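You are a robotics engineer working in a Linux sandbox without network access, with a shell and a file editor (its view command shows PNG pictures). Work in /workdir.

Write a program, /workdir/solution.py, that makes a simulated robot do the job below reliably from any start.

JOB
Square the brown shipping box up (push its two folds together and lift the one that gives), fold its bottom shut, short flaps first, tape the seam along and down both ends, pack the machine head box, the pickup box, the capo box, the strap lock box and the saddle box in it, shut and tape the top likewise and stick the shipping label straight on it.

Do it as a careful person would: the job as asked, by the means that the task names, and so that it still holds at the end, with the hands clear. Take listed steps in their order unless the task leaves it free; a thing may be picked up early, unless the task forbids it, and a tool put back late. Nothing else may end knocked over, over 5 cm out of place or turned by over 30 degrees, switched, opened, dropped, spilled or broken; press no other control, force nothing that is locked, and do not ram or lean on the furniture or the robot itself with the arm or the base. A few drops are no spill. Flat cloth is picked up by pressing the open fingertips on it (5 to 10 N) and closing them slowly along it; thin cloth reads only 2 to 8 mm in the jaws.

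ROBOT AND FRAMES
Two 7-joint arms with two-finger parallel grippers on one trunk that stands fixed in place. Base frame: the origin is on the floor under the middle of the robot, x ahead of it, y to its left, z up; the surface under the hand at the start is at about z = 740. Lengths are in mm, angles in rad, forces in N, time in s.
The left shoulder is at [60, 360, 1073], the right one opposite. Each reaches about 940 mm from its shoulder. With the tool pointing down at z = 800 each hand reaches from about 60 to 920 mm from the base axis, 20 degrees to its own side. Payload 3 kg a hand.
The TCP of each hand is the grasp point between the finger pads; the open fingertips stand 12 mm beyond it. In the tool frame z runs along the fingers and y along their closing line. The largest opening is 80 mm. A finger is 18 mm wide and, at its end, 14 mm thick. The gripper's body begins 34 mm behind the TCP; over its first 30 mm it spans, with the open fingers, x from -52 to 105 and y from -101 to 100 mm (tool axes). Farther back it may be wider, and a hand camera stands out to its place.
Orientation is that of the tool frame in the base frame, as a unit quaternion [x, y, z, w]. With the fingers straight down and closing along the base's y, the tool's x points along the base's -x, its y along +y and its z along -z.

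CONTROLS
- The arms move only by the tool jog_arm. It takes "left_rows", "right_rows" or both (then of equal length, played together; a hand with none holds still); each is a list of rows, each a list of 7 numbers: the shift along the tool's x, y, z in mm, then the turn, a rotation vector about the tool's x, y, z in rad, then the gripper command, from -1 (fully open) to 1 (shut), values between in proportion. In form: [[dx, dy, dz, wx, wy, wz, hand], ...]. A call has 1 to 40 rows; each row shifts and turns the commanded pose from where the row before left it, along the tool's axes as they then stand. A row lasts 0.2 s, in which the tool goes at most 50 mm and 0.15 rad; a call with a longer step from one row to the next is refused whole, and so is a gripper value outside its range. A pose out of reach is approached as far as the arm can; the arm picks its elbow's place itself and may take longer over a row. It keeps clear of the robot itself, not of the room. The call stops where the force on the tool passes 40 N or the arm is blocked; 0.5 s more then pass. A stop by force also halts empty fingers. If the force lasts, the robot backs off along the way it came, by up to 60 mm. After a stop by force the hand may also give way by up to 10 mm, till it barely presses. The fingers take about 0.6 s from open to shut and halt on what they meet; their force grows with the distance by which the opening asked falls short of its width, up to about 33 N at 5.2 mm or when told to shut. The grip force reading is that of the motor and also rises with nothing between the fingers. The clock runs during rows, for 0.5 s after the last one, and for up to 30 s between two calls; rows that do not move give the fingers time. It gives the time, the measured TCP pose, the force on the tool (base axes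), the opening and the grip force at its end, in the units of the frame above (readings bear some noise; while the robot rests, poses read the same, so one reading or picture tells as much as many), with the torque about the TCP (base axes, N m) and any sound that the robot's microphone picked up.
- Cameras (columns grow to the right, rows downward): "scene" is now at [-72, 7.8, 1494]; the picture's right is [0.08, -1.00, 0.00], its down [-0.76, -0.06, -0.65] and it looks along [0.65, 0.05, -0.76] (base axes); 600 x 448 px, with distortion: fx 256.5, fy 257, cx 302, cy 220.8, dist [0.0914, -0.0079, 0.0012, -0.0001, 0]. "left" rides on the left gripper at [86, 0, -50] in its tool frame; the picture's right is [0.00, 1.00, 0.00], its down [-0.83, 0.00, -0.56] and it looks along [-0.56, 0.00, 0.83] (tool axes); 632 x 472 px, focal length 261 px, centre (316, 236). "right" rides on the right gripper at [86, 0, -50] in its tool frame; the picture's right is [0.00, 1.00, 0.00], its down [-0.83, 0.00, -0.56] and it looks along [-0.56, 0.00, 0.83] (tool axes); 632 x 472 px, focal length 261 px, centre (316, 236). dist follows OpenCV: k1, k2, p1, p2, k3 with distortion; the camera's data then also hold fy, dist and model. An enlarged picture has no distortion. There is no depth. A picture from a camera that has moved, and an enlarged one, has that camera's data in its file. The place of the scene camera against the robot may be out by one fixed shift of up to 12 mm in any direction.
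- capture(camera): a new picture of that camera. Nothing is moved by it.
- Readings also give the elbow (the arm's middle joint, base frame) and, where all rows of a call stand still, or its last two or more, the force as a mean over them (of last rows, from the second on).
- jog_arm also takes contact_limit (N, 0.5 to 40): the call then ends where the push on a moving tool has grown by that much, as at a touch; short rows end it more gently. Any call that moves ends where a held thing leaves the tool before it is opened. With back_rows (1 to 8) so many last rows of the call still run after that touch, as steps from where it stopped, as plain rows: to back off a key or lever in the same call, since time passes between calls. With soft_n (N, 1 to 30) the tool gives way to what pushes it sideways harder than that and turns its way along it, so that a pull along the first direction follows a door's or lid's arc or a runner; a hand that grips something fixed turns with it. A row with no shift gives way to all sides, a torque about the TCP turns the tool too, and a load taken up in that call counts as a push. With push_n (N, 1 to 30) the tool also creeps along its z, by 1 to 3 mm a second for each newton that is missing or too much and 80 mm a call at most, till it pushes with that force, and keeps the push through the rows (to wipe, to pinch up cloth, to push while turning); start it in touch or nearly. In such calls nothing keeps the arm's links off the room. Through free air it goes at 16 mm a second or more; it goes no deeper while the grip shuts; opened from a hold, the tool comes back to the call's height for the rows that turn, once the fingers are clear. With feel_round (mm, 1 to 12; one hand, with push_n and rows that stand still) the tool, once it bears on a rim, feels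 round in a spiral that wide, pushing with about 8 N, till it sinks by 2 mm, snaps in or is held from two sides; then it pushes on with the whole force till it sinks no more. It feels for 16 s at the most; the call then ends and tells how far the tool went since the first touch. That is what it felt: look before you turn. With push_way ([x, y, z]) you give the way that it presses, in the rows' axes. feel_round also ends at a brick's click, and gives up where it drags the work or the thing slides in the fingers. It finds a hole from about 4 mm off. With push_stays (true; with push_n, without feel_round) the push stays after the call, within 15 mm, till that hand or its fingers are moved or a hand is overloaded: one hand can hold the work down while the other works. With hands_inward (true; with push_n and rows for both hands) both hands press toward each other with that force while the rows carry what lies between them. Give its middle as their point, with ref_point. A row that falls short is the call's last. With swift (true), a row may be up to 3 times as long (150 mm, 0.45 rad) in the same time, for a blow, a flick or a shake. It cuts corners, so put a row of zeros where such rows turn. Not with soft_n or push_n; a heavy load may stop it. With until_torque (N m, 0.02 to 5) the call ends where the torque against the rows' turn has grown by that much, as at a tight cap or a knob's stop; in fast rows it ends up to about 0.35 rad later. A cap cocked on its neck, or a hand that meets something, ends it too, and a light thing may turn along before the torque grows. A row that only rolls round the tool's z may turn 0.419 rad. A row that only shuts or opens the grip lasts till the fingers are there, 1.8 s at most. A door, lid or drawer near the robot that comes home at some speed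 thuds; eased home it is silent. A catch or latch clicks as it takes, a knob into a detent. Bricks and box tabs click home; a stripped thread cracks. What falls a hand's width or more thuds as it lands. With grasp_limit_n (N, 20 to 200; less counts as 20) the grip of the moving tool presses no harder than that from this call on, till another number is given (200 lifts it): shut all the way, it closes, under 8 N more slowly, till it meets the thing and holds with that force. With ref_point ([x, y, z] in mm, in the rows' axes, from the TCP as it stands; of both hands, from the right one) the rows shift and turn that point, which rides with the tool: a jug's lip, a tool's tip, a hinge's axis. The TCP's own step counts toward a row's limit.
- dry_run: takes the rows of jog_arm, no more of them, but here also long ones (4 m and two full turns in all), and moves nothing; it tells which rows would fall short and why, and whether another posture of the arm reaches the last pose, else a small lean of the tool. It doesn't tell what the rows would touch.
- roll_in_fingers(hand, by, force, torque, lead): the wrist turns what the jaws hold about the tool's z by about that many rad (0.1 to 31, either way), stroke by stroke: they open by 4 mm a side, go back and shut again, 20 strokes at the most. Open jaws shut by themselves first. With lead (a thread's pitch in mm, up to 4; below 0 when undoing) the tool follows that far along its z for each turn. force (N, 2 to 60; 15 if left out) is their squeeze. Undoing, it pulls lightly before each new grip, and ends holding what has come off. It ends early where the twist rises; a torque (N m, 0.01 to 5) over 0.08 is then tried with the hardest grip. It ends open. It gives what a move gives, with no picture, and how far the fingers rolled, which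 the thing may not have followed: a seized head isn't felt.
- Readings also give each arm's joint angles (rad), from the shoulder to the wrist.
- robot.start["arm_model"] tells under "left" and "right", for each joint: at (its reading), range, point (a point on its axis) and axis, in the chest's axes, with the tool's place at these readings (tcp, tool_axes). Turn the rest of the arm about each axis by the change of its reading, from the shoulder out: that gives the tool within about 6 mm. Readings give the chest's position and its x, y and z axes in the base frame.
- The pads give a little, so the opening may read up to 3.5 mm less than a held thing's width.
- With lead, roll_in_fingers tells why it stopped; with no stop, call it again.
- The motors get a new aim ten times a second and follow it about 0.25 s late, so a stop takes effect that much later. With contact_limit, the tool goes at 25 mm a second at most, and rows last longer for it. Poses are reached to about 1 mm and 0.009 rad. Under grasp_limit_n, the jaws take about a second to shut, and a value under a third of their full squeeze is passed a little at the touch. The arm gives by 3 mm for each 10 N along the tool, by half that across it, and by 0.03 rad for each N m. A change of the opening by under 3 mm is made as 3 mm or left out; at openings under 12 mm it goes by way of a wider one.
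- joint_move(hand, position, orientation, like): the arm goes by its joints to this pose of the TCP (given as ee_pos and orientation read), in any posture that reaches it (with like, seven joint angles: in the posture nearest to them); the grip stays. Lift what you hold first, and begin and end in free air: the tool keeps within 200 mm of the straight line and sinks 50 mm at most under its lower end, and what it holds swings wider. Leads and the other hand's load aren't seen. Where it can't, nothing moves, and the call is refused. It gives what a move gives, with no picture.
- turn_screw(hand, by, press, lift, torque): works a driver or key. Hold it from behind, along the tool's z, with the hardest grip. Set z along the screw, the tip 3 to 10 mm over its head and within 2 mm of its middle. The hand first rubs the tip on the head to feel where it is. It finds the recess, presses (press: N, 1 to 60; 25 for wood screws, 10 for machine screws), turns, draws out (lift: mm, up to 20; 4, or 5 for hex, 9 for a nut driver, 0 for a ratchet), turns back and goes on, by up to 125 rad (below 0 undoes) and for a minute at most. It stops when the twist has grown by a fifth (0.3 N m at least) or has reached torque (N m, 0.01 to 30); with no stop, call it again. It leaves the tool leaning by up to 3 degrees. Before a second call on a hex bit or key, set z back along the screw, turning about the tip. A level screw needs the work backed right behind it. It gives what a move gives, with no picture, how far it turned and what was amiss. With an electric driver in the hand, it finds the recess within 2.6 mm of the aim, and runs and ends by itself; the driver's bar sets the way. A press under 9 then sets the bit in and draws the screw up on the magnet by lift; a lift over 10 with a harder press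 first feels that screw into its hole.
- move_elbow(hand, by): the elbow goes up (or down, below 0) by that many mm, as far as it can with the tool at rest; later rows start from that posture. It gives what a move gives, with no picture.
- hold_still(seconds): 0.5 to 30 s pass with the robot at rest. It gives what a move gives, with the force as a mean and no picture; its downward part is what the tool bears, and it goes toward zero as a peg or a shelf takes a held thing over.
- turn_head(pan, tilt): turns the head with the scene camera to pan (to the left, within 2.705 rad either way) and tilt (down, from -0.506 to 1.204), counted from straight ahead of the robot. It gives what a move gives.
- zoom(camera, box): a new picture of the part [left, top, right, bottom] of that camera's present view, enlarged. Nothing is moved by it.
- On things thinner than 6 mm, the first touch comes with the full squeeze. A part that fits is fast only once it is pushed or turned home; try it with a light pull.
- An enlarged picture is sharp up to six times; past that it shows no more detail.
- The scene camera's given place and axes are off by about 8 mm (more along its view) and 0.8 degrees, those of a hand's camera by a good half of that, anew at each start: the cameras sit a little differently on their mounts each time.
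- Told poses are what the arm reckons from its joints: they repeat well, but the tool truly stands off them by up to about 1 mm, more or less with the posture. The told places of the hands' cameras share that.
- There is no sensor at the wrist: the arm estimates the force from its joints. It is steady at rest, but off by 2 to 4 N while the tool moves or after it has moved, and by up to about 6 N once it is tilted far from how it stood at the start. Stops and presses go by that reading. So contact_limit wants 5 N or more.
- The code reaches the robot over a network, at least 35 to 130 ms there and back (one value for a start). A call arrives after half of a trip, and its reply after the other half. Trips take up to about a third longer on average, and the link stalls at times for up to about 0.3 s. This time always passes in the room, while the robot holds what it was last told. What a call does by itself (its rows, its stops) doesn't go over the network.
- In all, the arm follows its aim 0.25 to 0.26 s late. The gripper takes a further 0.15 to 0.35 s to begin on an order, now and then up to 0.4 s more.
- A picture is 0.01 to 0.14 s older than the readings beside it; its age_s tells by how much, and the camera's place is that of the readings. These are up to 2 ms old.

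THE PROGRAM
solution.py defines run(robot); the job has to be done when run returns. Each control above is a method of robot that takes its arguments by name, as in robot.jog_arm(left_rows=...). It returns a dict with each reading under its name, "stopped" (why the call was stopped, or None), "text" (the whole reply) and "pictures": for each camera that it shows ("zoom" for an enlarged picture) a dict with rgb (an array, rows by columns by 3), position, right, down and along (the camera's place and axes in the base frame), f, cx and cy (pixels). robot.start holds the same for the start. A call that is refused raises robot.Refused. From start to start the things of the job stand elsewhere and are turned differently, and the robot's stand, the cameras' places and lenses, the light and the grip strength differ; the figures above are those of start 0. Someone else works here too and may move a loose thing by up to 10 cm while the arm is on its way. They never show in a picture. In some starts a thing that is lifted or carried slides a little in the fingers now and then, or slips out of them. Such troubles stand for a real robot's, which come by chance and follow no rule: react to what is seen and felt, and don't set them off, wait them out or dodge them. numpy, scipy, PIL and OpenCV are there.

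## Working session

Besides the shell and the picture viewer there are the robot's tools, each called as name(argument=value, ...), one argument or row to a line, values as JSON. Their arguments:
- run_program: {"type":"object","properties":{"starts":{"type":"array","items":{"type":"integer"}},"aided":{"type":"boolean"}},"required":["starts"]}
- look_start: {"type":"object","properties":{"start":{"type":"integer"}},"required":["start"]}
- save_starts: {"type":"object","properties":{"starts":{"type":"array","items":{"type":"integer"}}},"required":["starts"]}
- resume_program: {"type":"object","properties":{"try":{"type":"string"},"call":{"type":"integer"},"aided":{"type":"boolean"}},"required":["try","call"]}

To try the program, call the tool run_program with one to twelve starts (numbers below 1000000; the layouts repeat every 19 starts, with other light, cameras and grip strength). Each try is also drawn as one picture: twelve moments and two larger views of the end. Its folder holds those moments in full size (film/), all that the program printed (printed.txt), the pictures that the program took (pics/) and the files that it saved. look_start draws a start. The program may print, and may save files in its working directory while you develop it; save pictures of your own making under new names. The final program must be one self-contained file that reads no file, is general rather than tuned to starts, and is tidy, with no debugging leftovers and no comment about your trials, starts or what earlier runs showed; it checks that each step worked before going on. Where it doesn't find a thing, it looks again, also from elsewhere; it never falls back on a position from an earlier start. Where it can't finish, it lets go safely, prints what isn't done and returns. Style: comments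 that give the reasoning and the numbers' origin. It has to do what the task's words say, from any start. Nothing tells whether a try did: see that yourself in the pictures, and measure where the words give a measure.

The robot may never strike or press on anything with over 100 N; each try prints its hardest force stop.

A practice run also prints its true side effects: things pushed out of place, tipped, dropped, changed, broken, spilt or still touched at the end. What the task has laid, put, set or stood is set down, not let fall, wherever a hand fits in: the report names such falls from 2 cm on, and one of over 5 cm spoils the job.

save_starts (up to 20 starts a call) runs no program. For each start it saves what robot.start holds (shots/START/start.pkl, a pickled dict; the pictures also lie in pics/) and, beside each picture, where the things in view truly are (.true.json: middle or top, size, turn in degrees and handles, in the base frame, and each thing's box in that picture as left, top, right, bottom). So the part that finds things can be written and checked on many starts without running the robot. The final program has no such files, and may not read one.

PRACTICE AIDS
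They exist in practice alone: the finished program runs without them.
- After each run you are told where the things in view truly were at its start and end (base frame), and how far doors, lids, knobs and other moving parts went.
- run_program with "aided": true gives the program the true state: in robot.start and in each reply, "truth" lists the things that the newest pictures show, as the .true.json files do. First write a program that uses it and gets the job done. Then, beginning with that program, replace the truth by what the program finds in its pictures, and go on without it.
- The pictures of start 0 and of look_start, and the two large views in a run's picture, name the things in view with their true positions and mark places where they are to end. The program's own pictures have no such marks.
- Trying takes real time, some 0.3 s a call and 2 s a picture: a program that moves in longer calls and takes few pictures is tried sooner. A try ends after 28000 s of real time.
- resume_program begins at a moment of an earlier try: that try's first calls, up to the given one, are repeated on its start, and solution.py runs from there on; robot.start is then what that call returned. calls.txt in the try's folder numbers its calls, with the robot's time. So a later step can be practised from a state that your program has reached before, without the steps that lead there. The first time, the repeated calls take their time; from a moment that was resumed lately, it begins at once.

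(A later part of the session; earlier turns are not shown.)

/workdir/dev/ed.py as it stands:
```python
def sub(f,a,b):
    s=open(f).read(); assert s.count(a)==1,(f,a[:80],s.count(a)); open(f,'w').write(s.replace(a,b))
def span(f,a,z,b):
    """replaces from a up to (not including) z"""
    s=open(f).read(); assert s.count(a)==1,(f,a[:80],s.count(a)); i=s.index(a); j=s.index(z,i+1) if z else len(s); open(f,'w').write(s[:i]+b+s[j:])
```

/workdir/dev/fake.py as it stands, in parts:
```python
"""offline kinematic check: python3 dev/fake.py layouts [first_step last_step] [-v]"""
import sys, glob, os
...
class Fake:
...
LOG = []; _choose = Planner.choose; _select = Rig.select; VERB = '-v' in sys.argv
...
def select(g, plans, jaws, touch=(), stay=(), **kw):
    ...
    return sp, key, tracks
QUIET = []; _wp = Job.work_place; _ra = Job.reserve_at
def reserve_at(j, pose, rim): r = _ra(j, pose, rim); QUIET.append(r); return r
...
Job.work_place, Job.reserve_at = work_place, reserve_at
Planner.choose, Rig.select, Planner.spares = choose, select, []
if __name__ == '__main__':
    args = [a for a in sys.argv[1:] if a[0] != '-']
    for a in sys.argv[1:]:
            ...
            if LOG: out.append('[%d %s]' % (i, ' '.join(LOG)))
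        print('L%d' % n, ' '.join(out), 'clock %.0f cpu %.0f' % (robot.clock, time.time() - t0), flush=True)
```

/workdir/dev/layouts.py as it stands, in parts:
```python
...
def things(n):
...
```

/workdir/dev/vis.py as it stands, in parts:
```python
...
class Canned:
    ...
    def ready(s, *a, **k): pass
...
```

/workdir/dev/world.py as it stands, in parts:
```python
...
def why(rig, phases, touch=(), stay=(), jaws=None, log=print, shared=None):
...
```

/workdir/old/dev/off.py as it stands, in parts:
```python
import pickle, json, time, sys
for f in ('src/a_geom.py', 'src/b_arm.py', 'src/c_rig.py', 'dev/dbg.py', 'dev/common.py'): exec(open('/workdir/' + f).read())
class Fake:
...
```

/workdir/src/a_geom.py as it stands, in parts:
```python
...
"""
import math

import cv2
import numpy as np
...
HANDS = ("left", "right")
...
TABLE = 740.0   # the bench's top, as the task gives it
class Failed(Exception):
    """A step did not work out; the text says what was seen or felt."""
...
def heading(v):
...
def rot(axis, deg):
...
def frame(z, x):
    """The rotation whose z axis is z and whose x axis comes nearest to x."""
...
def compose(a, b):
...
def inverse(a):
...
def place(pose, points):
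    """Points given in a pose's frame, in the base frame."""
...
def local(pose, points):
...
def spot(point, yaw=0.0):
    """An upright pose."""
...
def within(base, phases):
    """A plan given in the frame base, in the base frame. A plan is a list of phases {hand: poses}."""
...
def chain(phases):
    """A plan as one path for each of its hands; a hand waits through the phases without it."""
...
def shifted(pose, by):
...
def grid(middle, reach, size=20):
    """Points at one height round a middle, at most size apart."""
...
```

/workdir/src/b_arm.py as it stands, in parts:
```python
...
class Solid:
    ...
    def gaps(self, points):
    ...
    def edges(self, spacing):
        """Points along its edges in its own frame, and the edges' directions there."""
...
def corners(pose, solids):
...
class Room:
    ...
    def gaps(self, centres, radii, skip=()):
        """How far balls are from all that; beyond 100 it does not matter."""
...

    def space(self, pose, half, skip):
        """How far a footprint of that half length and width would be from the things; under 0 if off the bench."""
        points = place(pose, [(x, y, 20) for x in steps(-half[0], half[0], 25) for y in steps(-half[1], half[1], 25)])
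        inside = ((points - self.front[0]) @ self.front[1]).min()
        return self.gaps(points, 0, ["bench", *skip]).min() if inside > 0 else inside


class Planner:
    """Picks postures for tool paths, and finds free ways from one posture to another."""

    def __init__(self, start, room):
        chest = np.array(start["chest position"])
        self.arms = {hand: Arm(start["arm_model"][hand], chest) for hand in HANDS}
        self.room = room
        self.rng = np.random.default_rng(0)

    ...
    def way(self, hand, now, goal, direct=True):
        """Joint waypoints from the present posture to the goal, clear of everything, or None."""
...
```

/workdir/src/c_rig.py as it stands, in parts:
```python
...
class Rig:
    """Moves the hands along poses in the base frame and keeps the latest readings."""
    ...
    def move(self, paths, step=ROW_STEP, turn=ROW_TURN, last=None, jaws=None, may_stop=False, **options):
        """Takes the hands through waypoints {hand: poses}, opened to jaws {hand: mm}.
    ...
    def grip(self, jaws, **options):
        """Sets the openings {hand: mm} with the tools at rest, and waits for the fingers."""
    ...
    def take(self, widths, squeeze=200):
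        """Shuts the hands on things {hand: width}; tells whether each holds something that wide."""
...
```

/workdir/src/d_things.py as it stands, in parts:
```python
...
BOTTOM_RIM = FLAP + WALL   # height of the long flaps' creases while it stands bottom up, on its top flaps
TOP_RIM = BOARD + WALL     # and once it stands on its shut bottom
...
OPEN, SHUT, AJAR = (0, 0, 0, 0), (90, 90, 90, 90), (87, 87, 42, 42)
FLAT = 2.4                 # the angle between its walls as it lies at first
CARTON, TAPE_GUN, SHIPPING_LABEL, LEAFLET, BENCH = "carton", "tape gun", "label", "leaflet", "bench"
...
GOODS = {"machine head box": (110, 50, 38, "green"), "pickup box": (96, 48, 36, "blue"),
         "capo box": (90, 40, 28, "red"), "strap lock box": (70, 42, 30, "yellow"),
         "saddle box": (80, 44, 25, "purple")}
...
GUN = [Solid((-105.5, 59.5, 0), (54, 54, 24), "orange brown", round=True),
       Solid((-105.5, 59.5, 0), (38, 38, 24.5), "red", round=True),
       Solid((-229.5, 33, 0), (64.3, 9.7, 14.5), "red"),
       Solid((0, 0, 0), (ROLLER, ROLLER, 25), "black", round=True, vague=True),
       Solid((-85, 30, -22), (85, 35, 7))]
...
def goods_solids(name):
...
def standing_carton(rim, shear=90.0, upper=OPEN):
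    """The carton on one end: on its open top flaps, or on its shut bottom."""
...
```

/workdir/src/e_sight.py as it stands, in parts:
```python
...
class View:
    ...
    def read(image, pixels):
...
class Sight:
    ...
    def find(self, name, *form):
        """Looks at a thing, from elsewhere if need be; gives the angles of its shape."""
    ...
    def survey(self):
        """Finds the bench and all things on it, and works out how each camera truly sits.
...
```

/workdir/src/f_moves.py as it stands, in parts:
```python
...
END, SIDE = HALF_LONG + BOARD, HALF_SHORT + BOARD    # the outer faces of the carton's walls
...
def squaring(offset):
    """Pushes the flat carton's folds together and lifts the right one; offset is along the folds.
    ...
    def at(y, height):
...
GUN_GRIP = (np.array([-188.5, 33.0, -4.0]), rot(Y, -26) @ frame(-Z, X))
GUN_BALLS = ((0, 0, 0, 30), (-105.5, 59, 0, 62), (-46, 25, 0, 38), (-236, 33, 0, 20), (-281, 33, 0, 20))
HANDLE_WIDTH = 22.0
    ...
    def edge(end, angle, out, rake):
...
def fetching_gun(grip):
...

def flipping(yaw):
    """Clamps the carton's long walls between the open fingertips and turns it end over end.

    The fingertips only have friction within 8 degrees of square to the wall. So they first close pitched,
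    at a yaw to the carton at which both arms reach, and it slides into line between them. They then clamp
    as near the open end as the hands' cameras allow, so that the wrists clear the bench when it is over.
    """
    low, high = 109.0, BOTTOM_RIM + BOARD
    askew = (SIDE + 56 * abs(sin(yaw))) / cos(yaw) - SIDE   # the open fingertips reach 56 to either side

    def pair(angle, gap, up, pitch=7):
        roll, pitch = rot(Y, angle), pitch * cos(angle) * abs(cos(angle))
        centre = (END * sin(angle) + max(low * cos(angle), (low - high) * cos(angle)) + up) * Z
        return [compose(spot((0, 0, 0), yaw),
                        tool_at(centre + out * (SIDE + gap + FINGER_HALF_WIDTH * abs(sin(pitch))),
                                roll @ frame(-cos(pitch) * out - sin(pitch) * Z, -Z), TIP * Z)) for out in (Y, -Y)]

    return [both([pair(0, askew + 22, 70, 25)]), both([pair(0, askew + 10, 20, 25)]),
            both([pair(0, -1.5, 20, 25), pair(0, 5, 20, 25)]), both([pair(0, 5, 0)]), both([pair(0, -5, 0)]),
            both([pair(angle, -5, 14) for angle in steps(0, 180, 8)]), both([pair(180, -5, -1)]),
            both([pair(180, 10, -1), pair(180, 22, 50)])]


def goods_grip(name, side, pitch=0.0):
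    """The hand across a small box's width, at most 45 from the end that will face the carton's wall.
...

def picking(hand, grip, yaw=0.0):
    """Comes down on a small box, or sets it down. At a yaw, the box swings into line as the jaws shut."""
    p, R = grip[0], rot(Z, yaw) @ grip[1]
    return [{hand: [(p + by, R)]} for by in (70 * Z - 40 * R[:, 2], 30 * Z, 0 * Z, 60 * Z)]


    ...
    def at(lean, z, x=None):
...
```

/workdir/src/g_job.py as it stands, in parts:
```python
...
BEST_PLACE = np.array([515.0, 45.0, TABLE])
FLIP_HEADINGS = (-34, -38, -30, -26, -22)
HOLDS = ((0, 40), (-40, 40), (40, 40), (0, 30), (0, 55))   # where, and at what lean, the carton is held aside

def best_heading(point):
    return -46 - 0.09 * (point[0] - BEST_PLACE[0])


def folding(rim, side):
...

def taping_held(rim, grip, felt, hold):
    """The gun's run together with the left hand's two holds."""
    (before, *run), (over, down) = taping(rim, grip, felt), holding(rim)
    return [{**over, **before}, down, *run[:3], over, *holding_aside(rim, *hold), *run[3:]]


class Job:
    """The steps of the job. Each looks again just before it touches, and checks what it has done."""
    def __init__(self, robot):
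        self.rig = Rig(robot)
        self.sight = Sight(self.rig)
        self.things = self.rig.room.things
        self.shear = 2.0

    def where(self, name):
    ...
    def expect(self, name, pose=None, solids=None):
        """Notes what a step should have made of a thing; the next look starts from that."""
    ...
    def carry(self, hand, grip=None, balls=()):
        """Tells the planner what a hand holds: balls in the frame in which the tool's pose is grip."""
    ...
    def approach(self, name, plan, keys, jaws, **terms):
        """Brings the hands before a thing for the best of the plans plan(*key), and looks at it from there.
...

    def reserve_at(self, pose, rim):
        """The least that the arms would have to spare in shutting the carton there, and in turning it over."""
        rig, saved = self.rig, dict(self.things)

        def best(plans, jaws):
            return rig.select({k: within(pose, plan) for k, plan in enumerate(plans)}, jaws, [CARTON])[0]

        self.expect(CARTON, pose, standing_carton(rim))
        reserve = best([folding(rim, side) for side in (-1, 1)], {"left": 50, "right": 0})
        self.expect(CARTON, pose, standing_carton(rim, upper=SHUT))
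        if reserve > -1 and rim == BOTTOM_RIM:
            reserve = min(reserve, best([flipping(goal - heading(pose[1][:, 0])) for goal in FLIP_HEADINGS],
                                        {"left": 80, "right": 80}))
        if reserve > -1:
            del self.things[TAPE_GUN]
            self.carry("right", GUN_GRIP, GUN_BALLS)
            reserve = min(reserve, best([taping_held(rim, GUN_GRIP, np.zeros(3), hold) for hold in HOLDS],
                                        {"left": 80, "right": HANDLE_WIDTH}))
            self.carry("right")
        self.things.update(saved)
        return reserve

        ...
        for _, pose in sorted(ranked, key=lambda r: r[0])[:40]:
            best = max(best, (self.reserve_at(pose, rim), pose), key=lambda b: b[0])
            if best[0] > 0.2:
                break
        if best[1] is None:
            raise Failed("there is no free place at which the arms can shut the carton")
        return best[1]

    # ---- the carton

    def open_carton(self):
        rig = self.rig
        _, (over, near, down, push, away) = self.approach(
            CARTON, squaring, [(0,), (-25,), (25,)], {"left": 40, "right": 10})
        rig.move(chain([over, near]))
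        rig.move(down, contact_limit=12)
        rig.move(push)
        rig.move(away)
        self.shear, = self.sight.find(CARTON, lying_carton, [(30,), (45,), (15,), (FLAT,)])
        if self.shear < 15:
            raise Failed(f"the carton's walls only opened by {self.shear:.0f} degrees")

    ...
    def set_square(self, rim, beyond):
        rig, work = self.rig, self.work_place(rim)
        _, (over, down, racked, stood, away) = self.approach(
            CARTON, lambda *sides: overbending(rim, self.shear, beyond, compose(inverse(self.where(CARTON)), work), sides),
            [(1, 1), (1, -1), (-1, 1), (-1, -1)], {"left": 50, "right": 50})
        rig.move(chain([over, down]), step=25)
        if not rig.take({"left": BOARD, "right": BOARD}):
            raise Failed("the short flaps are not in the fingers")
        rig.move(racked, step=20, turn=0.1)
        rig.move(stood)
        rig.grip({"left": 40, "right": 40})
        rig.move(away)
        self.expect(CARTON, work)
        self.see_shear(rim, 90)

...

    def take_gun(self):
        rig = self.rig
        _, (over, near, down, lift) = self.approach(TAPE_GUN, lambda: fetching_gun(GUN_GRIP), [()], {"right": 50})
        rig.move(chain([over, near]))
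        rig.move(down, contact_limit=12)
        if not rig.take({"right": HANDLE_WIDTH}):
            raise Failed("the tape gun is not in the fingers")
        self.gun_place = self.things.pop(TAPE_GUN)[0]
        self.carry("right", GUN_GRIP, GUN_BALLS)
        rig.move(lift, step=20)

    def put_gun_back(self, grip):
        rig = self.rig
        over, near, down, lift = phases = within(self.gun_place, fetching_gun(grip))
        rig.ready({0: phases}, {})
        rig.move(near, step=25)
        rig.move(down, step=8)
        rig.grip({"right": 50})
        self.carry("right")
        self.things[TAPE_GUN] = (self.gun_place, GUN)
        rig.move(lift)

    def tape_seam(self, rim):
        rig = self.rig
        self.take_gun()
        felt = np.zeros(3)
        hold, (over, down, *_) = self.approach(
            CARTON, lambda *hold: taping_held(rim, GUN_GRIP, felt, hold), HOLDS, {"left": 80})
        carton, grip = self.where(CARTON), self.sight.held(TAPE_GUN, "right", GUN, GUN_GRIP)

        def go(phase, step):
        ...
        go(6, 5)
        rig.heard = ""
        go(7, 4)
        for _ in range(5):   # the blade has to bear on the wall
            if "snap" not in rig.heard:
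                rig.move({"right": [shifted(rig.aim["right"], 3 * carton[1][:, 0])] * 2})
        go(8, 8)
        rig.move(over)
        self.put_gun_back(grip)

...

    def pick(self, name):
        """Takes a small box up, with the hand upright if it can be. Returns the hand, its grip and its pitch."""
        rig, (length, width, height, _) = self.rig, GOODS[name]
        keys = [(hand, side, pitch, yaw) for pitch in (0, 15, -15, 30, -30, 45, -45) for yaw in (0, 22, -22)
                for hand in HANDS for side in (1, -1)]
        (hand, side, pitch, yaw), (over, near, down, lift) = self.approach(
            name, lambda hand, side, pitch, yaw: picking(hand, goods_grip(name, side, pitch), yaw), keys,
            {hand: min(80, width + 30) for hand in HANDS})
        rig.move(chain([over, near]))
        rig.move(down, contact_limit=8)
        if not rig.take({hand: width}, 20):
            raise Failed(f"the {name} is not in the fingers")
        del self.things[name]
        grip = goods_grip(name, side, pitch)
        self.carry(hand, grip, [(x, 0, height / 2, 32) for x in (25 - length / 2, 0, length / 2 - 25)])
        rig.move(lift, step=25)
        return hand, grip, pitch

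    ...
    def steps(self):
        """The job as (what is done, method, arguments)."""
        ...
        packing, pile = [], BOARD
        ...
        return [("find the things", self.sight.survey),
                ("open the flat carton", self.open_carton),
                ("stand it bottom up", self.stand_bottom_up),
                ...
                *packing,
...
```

```bash
cd /workdir && PYTHONPATH=dev python3 - <<'E'
from ed import *
f = 'src/b_arm.py'
span(f, '    def space(self, pose, half, skip):', 'class Planner', '''    def inside(self, point):
        """How far a point is from the bench's near edge."""
        return (point - self.front[0]) @ self.front[1]

    def space(self, pose, half, skip=()):
        """How far a footprint of that half length and width would be from the things."""
        points = place(pose, [(x, y, 20) for x in steps(-half[0], half[0], 25) for y in steps(-half[1], half[1], 25)])
        return self.gaps(points, 0, [BENCH, *skip]).min()

    @contextmanager
    def supposing(self, changes):
        """For trying plans out: the room with things {name: (pose, solids)} put elsewhere, or with None away."""
        actual = dict(self.things)
        self.things.update(changes)
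        for name in [name for name, thing in changes.items() if thing is None]:
            del self.things[name]
        try:
            yield
        finally:
            self.things.clear()
            self.things.update(actual)


''')
sub('src/a_geom.py', 'import math\n', 'import math\nfrom contextlib import contextmanager\n')
f = 'src/g_job.py'
sub(f, '''    return -46 - 0.09 * (point[0] - BEST_PLACE[0])
''', '''    return -46 - 0.11 * (point[0] - BEST_PLACE[0])
''')
sub(f, '''HOLDS = (''', '''WORK_RADIUS = 250.0   # how far from the carton's middle the hands come down as low as a small box
HOLDS = (''')
sub(f, '''def taping_held(''', '''def pickings(name, pitches=(0, 15, -15, 30, -30, 45, -45), hands=HANDS):
    """The ways to take a small box up, the plainest first."""
    return {(hand, side, pitch, yaw): picking(hand, goods_grip(name, side, pitch), yaw)
            for pitch in pitches for yaw in (0, 22, -22) for hand in hands for side in (1, -1)}


def taping_held(''')
span(f, '    def reserve_at(self, pose, rim):', '    # ---- the carton', '''    # ---- room to work in

    def reserve(self, name, plans, jaws):
        """What the arms would have to spare in the best of some plans on a thing."""
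        plans = {k: within(self.where(name), plan) for k, plan in enumerate(plans)}
        return self.rig.select(plans, jaws, [name])[0]

    def reserve_at(self, pose, rim):
        """The least that the arms would have to spare in shutting the carton there, and in turning it over."""
        def reserves():
            self.expect(CARTON, solids=standing_carton(rim, upper=AJAR))
            yield self.reserve(TAPE_GUN, [fetching_gun(GUN_GRIP)], {"right": 50})
            self.expect(CARTON, solids=standing_carton(rim))
            yield self.reserve(CARTON, [folding(rim, side) for side in (-1, 1)], {"left": 50, "right": 0})
            self.expect(CARTON, solids=standing_carton(rim, upper=SHUT))
            if rim == BOTTOM_RIM:
                yield self.reserve(CARTON, [flipping(goal - heading(pose[1][:, 0])) for goal in FLIP_HEADINGS],
                                   {"left": 80, "right": 80})
            del self.things[TAPE_GUN]
            self.carry("right", GUN_GRIP, GUN_BALLS)
            yield self.reserve(CARTON, [taping_held(rim, GUN_GRIP, np.zeros(3), hold) for hold in HOLDS],
                               {"left": 80, "right": HANDLE_WIDTH})

        least = 9
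        with self.room.supposing({CARTON: (pose, [])}):
            for reserve in reserves():
                least = min(least, reserve)
                if least < -1:
                    break
        self.carry("right")
        return least

    def work_place(self, rim):
        """A free place for the carton at which the arms can shut it, and what they have to spare there."""
        ranked = []
        for point in grid(BEST_PLACE, 120):
            for turn in (0, -4, 4):
                pose = spot(point, best_heading(point) + turn)
                space = self.room.space(pose, (END, SIDE), [CARTON])
                # The corners sweep 25 when it is turned, and a hand wants 80. One corner may jut over the bench's edge.
                if space > 25 and self.room.inside(point) > 120:
                    ranked.append((np.linalg.norm(point - BEST_PLACE) + 3 * abs(turn) + max(0, 80 - space) / 2, pose))
        best = (None, -1)
        for _, pose in sorted(ranked, key=lambda r: r[0])[:24]:
            best = max(best, (pose, self.reserve_at(pose, rim)), key=lambda b: b[1])
            if best[1] > AMPLE:
                break
        return best

    def make_room(self):
        """Chooses where the carton is to be shut, and clears the gun and the small boxes out of the way.

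        What lies behind that place can only be reached as long as the carton is flat.
        """
        home, best = self.where(TAPE_GUN), (-1, None, None)
        for shift in [np.zeros(3)] + [38 * rot(Z, way) @ X for way in (-90, -135, -45)]:
            with self.room.supposing({TAPE_GUN: (shifted(home, shift), GUN), **dict.fromkeys(GOODS)}):
                if self.room.gaps(corners(self.where(TAPE_GUN), GUN[2:]), 0, [BENCH, TAPE_GUN, CARTON]).min() < 10:
                    continue
                least, work = self.reserve(CARTON, [squaring(offset) for offset in SQUARING_OFFSETS], SQUARING_JAWS), {}
                for rim in (BOTTOM_RIM, TOP_RIM):
                    if least > best[0]:
                        work[rim], reserve = self.work_place(rim)
                        least = min(least, reserve)
                best = max(best, (least, shift, work), key=lambda b: b[0])
            if best[0] > AMPLE:
                break
        reserve, shift, self.work = best
        if shift is None:
            raise Failed("there is no free place at which the arms can shut the carton")
        if shift.any():
            self.take_gun()
            self.put_gun_down(GUN_GRIP, shifted(self.gun_place, shift))
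        for name in sorted(GOODS, key=lambda name: self.where(name)[0][0]):
            if self.in_the_way(name, reserve):
                self.set_down(name, *self.pick(name, ["left"] if self.can_pick(name, hands=["left"]) else HANDS))

    def can_pick(self, name, **ways):
        return self.reserve(name, pickings(name, **ways).values(), dict.fromkeys(HANDS, goods_jaws(name))) > AMPLE

    def in_the_way(self, name, reserve):
        """Whether a small box would hinder the work on the carton, or could not be taken from beside that."""
        with self.room.supposing({CARTON: (self.work[TOP_RIM], standing_carton(TOP_RIM))}):
            if not self.can_pick(name) or min(self.gap_to_work(name)) < np.hypot(END, SIDE) + 30:
                return True
        with self.room.supposing({other: None for other in GOODS if other != name}):
            if self.reserve(CARTON, [squaring(offset) for offset in SQUARING_OFFSETS], SQUARING_JAWS) < min(reserve, AMPLE):
                return True
            return (min(self.gap_to_work(name)) < WORK_RADIUS
                    and self.reserve_at(self.work[BOTTOM_RIM], BOTTOM_RIM) < min(reserve - 0.1, AMPLE))

    def gap_to_work(self, name):
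        return [self.things[name][1][0].gaps(local(self.where(name), work[0] + 10 * Z)) for work in self.work.values()]

''')
sub(f, '''        self.things = self.rig.room.things
        self.shear = 2.0
''', '''        self.room, self.things = self.rig.room, self.rig.room.things
        self.shear = FLAT
        self.work = {}   # where the carton is shut, for each height of its rim
''')
sub(f, 'CARTON, squaring, [(0,), (-25,), (25,)], {"left": 40, "right": 10})', 'CARTON, squaring, [(offset,) for offset in SQUARING_OFFSETS], SQUARING_JAWS)')
sub(f, 'WORK_RADIUS = ', 'SQUARING_OFFSETS, SQUARING_JAWS = (0, -25, 25), {"left": 40, "right": 10}\nAMPLE = 0.15          # a reserve of the arms that leaves room for the carton to be a few mm off\nWORK_RADIUS = ')
sub(f, 'rig, work = self.rig, self.work_place(rim)', 'rig, work = self.rig, self.work[rim]')
span(f, '    def put_gun_back(self, grip):', '    def tape_seam', '''    def put_gun_down(self, grip, pose):
        rig = self.rig
        over, near, down, lift = phases = within(pose, fetching_gun(grip))
        rig.ready({0: phases}, {})
        rig.move(near, step=25)
        rig.move(down, step=8)
        rig.grip({"right": 50})
        self.carry("right")
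        self.things[TAPE_GUN] = (pose, GUN)
        rig.move(lift)

''')
sub(f, 'self.put_gun_back(grip)', 'self.put_gun_down(grip, self.gun_place)')
span(f, '    def pick(self, name):', '        rig.move(chain([over, near]))\n        rig.move(down, contact_limit=8)', '''    def pick(self, name, hands=HANDS):
        """Takes a small box up, with the hand upright if it can be. Returns the hand, its side and its pitch."""
        rig, (length, width, height, _), plans = self.rig, GOODS[name], pickings(name, hands=hands)
        (hand, side, pitch, _), (over, near, down, lift) = self.approach(
            name, lambda *key: plans[key], plans, dict.fromkeys(HANDS, goods_jaws(name)))
''')
span(f, '''        grip = goods_grip(name, side, pitch)
        self.carry''', '        leans = ', '''        self.carry(hand, goods_grip(name, side, pitch), [(x, 0, height / 2, 32) for x in (25 - length / 2, 0, length / 2 - 25)])
        rig.move(lift, step=25)
        return hand, side, pitch

    def set_down(self, name, hand, side, pitch):
        """Puts the held box at a free place off the work, where the hand can take it upright."""
        rig, (length, width, _, _), ranked = self.rig, GOODS[name], []
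        handy, laying_down = np.array([520, 380 if hand == "left" else -330, TABLE]), picking(hand, goods_grip(name, side, pitch))
        for point in grid(handy, 240):
            if self.room.inside(point) > length / 2 + 25 and all(
                    np.linalg.norm(point - work[0]) > WORK_RADIUS + length / 2 for work in self.work.values()):
                for yaw in range(0, 360, 45):
                    # The open fingers need room at its long sides.
                    space = self.room.space(spot(point, yaw), (length / 2, width / 2 + 15))
                    ranked += [(np.linalg.norm(point - handy) / 8 - min(50, space), spot(point, yaw))] * int(space > 18)
        places = [pose for _, pose in sorted(ranked, key=lambda r: r[0])[:200]]
        plan = laying_down + picking(hand, goods_grip(name, side))[:3]
        with self.room.supposing({"work": (self.work[TOP_RIM], standing_carton(TOP_RIM))}):
            _, key, _ = rig.select({k: within(pose, plan) for k, pose in enumerate(places)}, {hand: goods_jaws(name)})
        if key is None:
            raise Failed(f"there is no free place for the {name}")
        _, near, down, lift = phases = within(places[key], laying_down)
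        rig.ready({0: phases}, {})
        rig.move(near, step=25)
        rig.move(down, step=4, contact_limit=6, may_stop=True)
        rig.grip({hand: width + 20})
        self.carry(hand)
        rig.move(lift, step=25)
        self.things[name] = (places[key], goods_solids(name))

    def pack(self, name, end, floor):
        rig, width = self.rig, GOODS[name][1]
        hand, side, pitch = self.pick(name)
        if pitch:   # only an upright hand fits into the carton
            self.set_down(name, hand, side, pitch)
            hand, side, pitch = self.pick(name)
''')
sub(f, '''                ("open the flat carton"''', '''                ("make room", self.make_room),
                ("open the flat carton"''')
sub('src/f_moves.py', '''def picking(''', '''def goods_jaws(name):
    return min(80, GOODS[name][1] + 30)


def picking(''')
f = 'dev/fake.py'
span(f, 'QUIET = []; _wp', 'Planner.choose, Rig.select', '''QUIET = []; _wp = Job.work_place; _ra = Job.reserve_at; _res = Job.reserve; _sd = Job.set_down; _pg = Job.put_gun_down; TRIED = []
def reserve(j, *a):
    QUIET.append(0)
    try: return _res(j, *a)
    finally: QUIET.pop()
def reserve_at(j, pose, rim): TRIED.append(0); return _ra(j, pose, rim)
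def work_place(j, rim):
    TRIED.clear(); p, r = _wp(j, rim); LOG.append('W(%d,%d,%d)n%d:%.1f' % (*p[0][:2], heading(p[1][:, 0]), len(TRIED), r) if p else 'W-none'); return p, r
def set_down(j, name, *a): _sd(j, name, *a); LOG.append('<%s %s -> %d,%d>' % (name[:4], a[0][0], *j.where(name)[0][:2]))
def put_gun_down(j, grip, pose): _pg(j, grip, pose); LOG.extend(['<gun %s>' % (pose[0] - j.gun_place[0])[:2]] * int(pose is not j.gun_place))
Job.work_place, Job.reserve_at, Job.reserve, Job.set_down, Job.put_gun_down = work_place, reserve_at, reserve, set_down, put_gun_down
''')
E
(timeout 560 python3 dev/fake.py 0,5,9,11,16 > /tmp/o1.txt 2>&1 & timeout 560 python3 dev/fake.py 6,7,12,13,18 > /tmp/o2.txt 2>&1; wait); cat /tmp/o1.txt /tmp/o2.txt
```

```text
L0 [1 W(515,45,-46)n1:0.2 W(515,45,-46)n1:0.5 NONE FAILED no posture of the arms serves for the move] clock 18 cpu 15
L5 [1 W(495,65,-43)n6:0.2 W(515,65,-46)n3:0.4] [6 -0.0#1 0.2#0] [7 0.7#2] [9 1.5#1 0.3#5] [10 0.6#3] [11 -0.2#5] [12 0.4#4] [15 0.6#1] clock 701 cpu 74
L9 [1 W(515,65,-42)n24:0.1 W(535,25,-48)n24:0.0 W(515,45,-42)n3:0.3 W(495,45,-43)n4:0.4 -0.0 0.1 <gun [  0. -38.]> <sadd l -> 560,420>] [2 0.4#2] [9 0.3#5] [10 1.5#38 1.0#1 <pick r -> 540,-410> 1.5#2] [11 -0.2#5] clock 809 cpu 330
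L11 [1 W-none W-none W-none W-none FAILED there is no free place at which the arms can shut the carton] clock 6 cpu 22
L16 [1 W(595,65,-58)n24:0.1 W(575,65,-52)n2:0.5 W(575,45,-52)n1:0.2 W(575,45,-52)n1:0.5 <gun [  0. -38.]> -0.2#76 NONE FAILED there is no free place for the capo box] clock 42 cpu 99
L6 [1 W(515,45,-46)n1:0.2 W(515,45,-46)n1:0.5 0.9#14 <sadd l -> 520,360>] [2 1.5#1] [6 0.2#4 0.3#2] [9 0.4#4] [10 -0.1#2] [11 -0.2#4] clock 727 cpu 69
L7 [1 W(515,45,-46)n1:0.3 W(515,45,-46)n1:0.5 1.4#12 <sadd l -> 520,360>] [6 0.2#0 0.3#1] [9 0.5#4] [10 -0.3#3] [11 -0.2#5] clock 717 cpu 56
```

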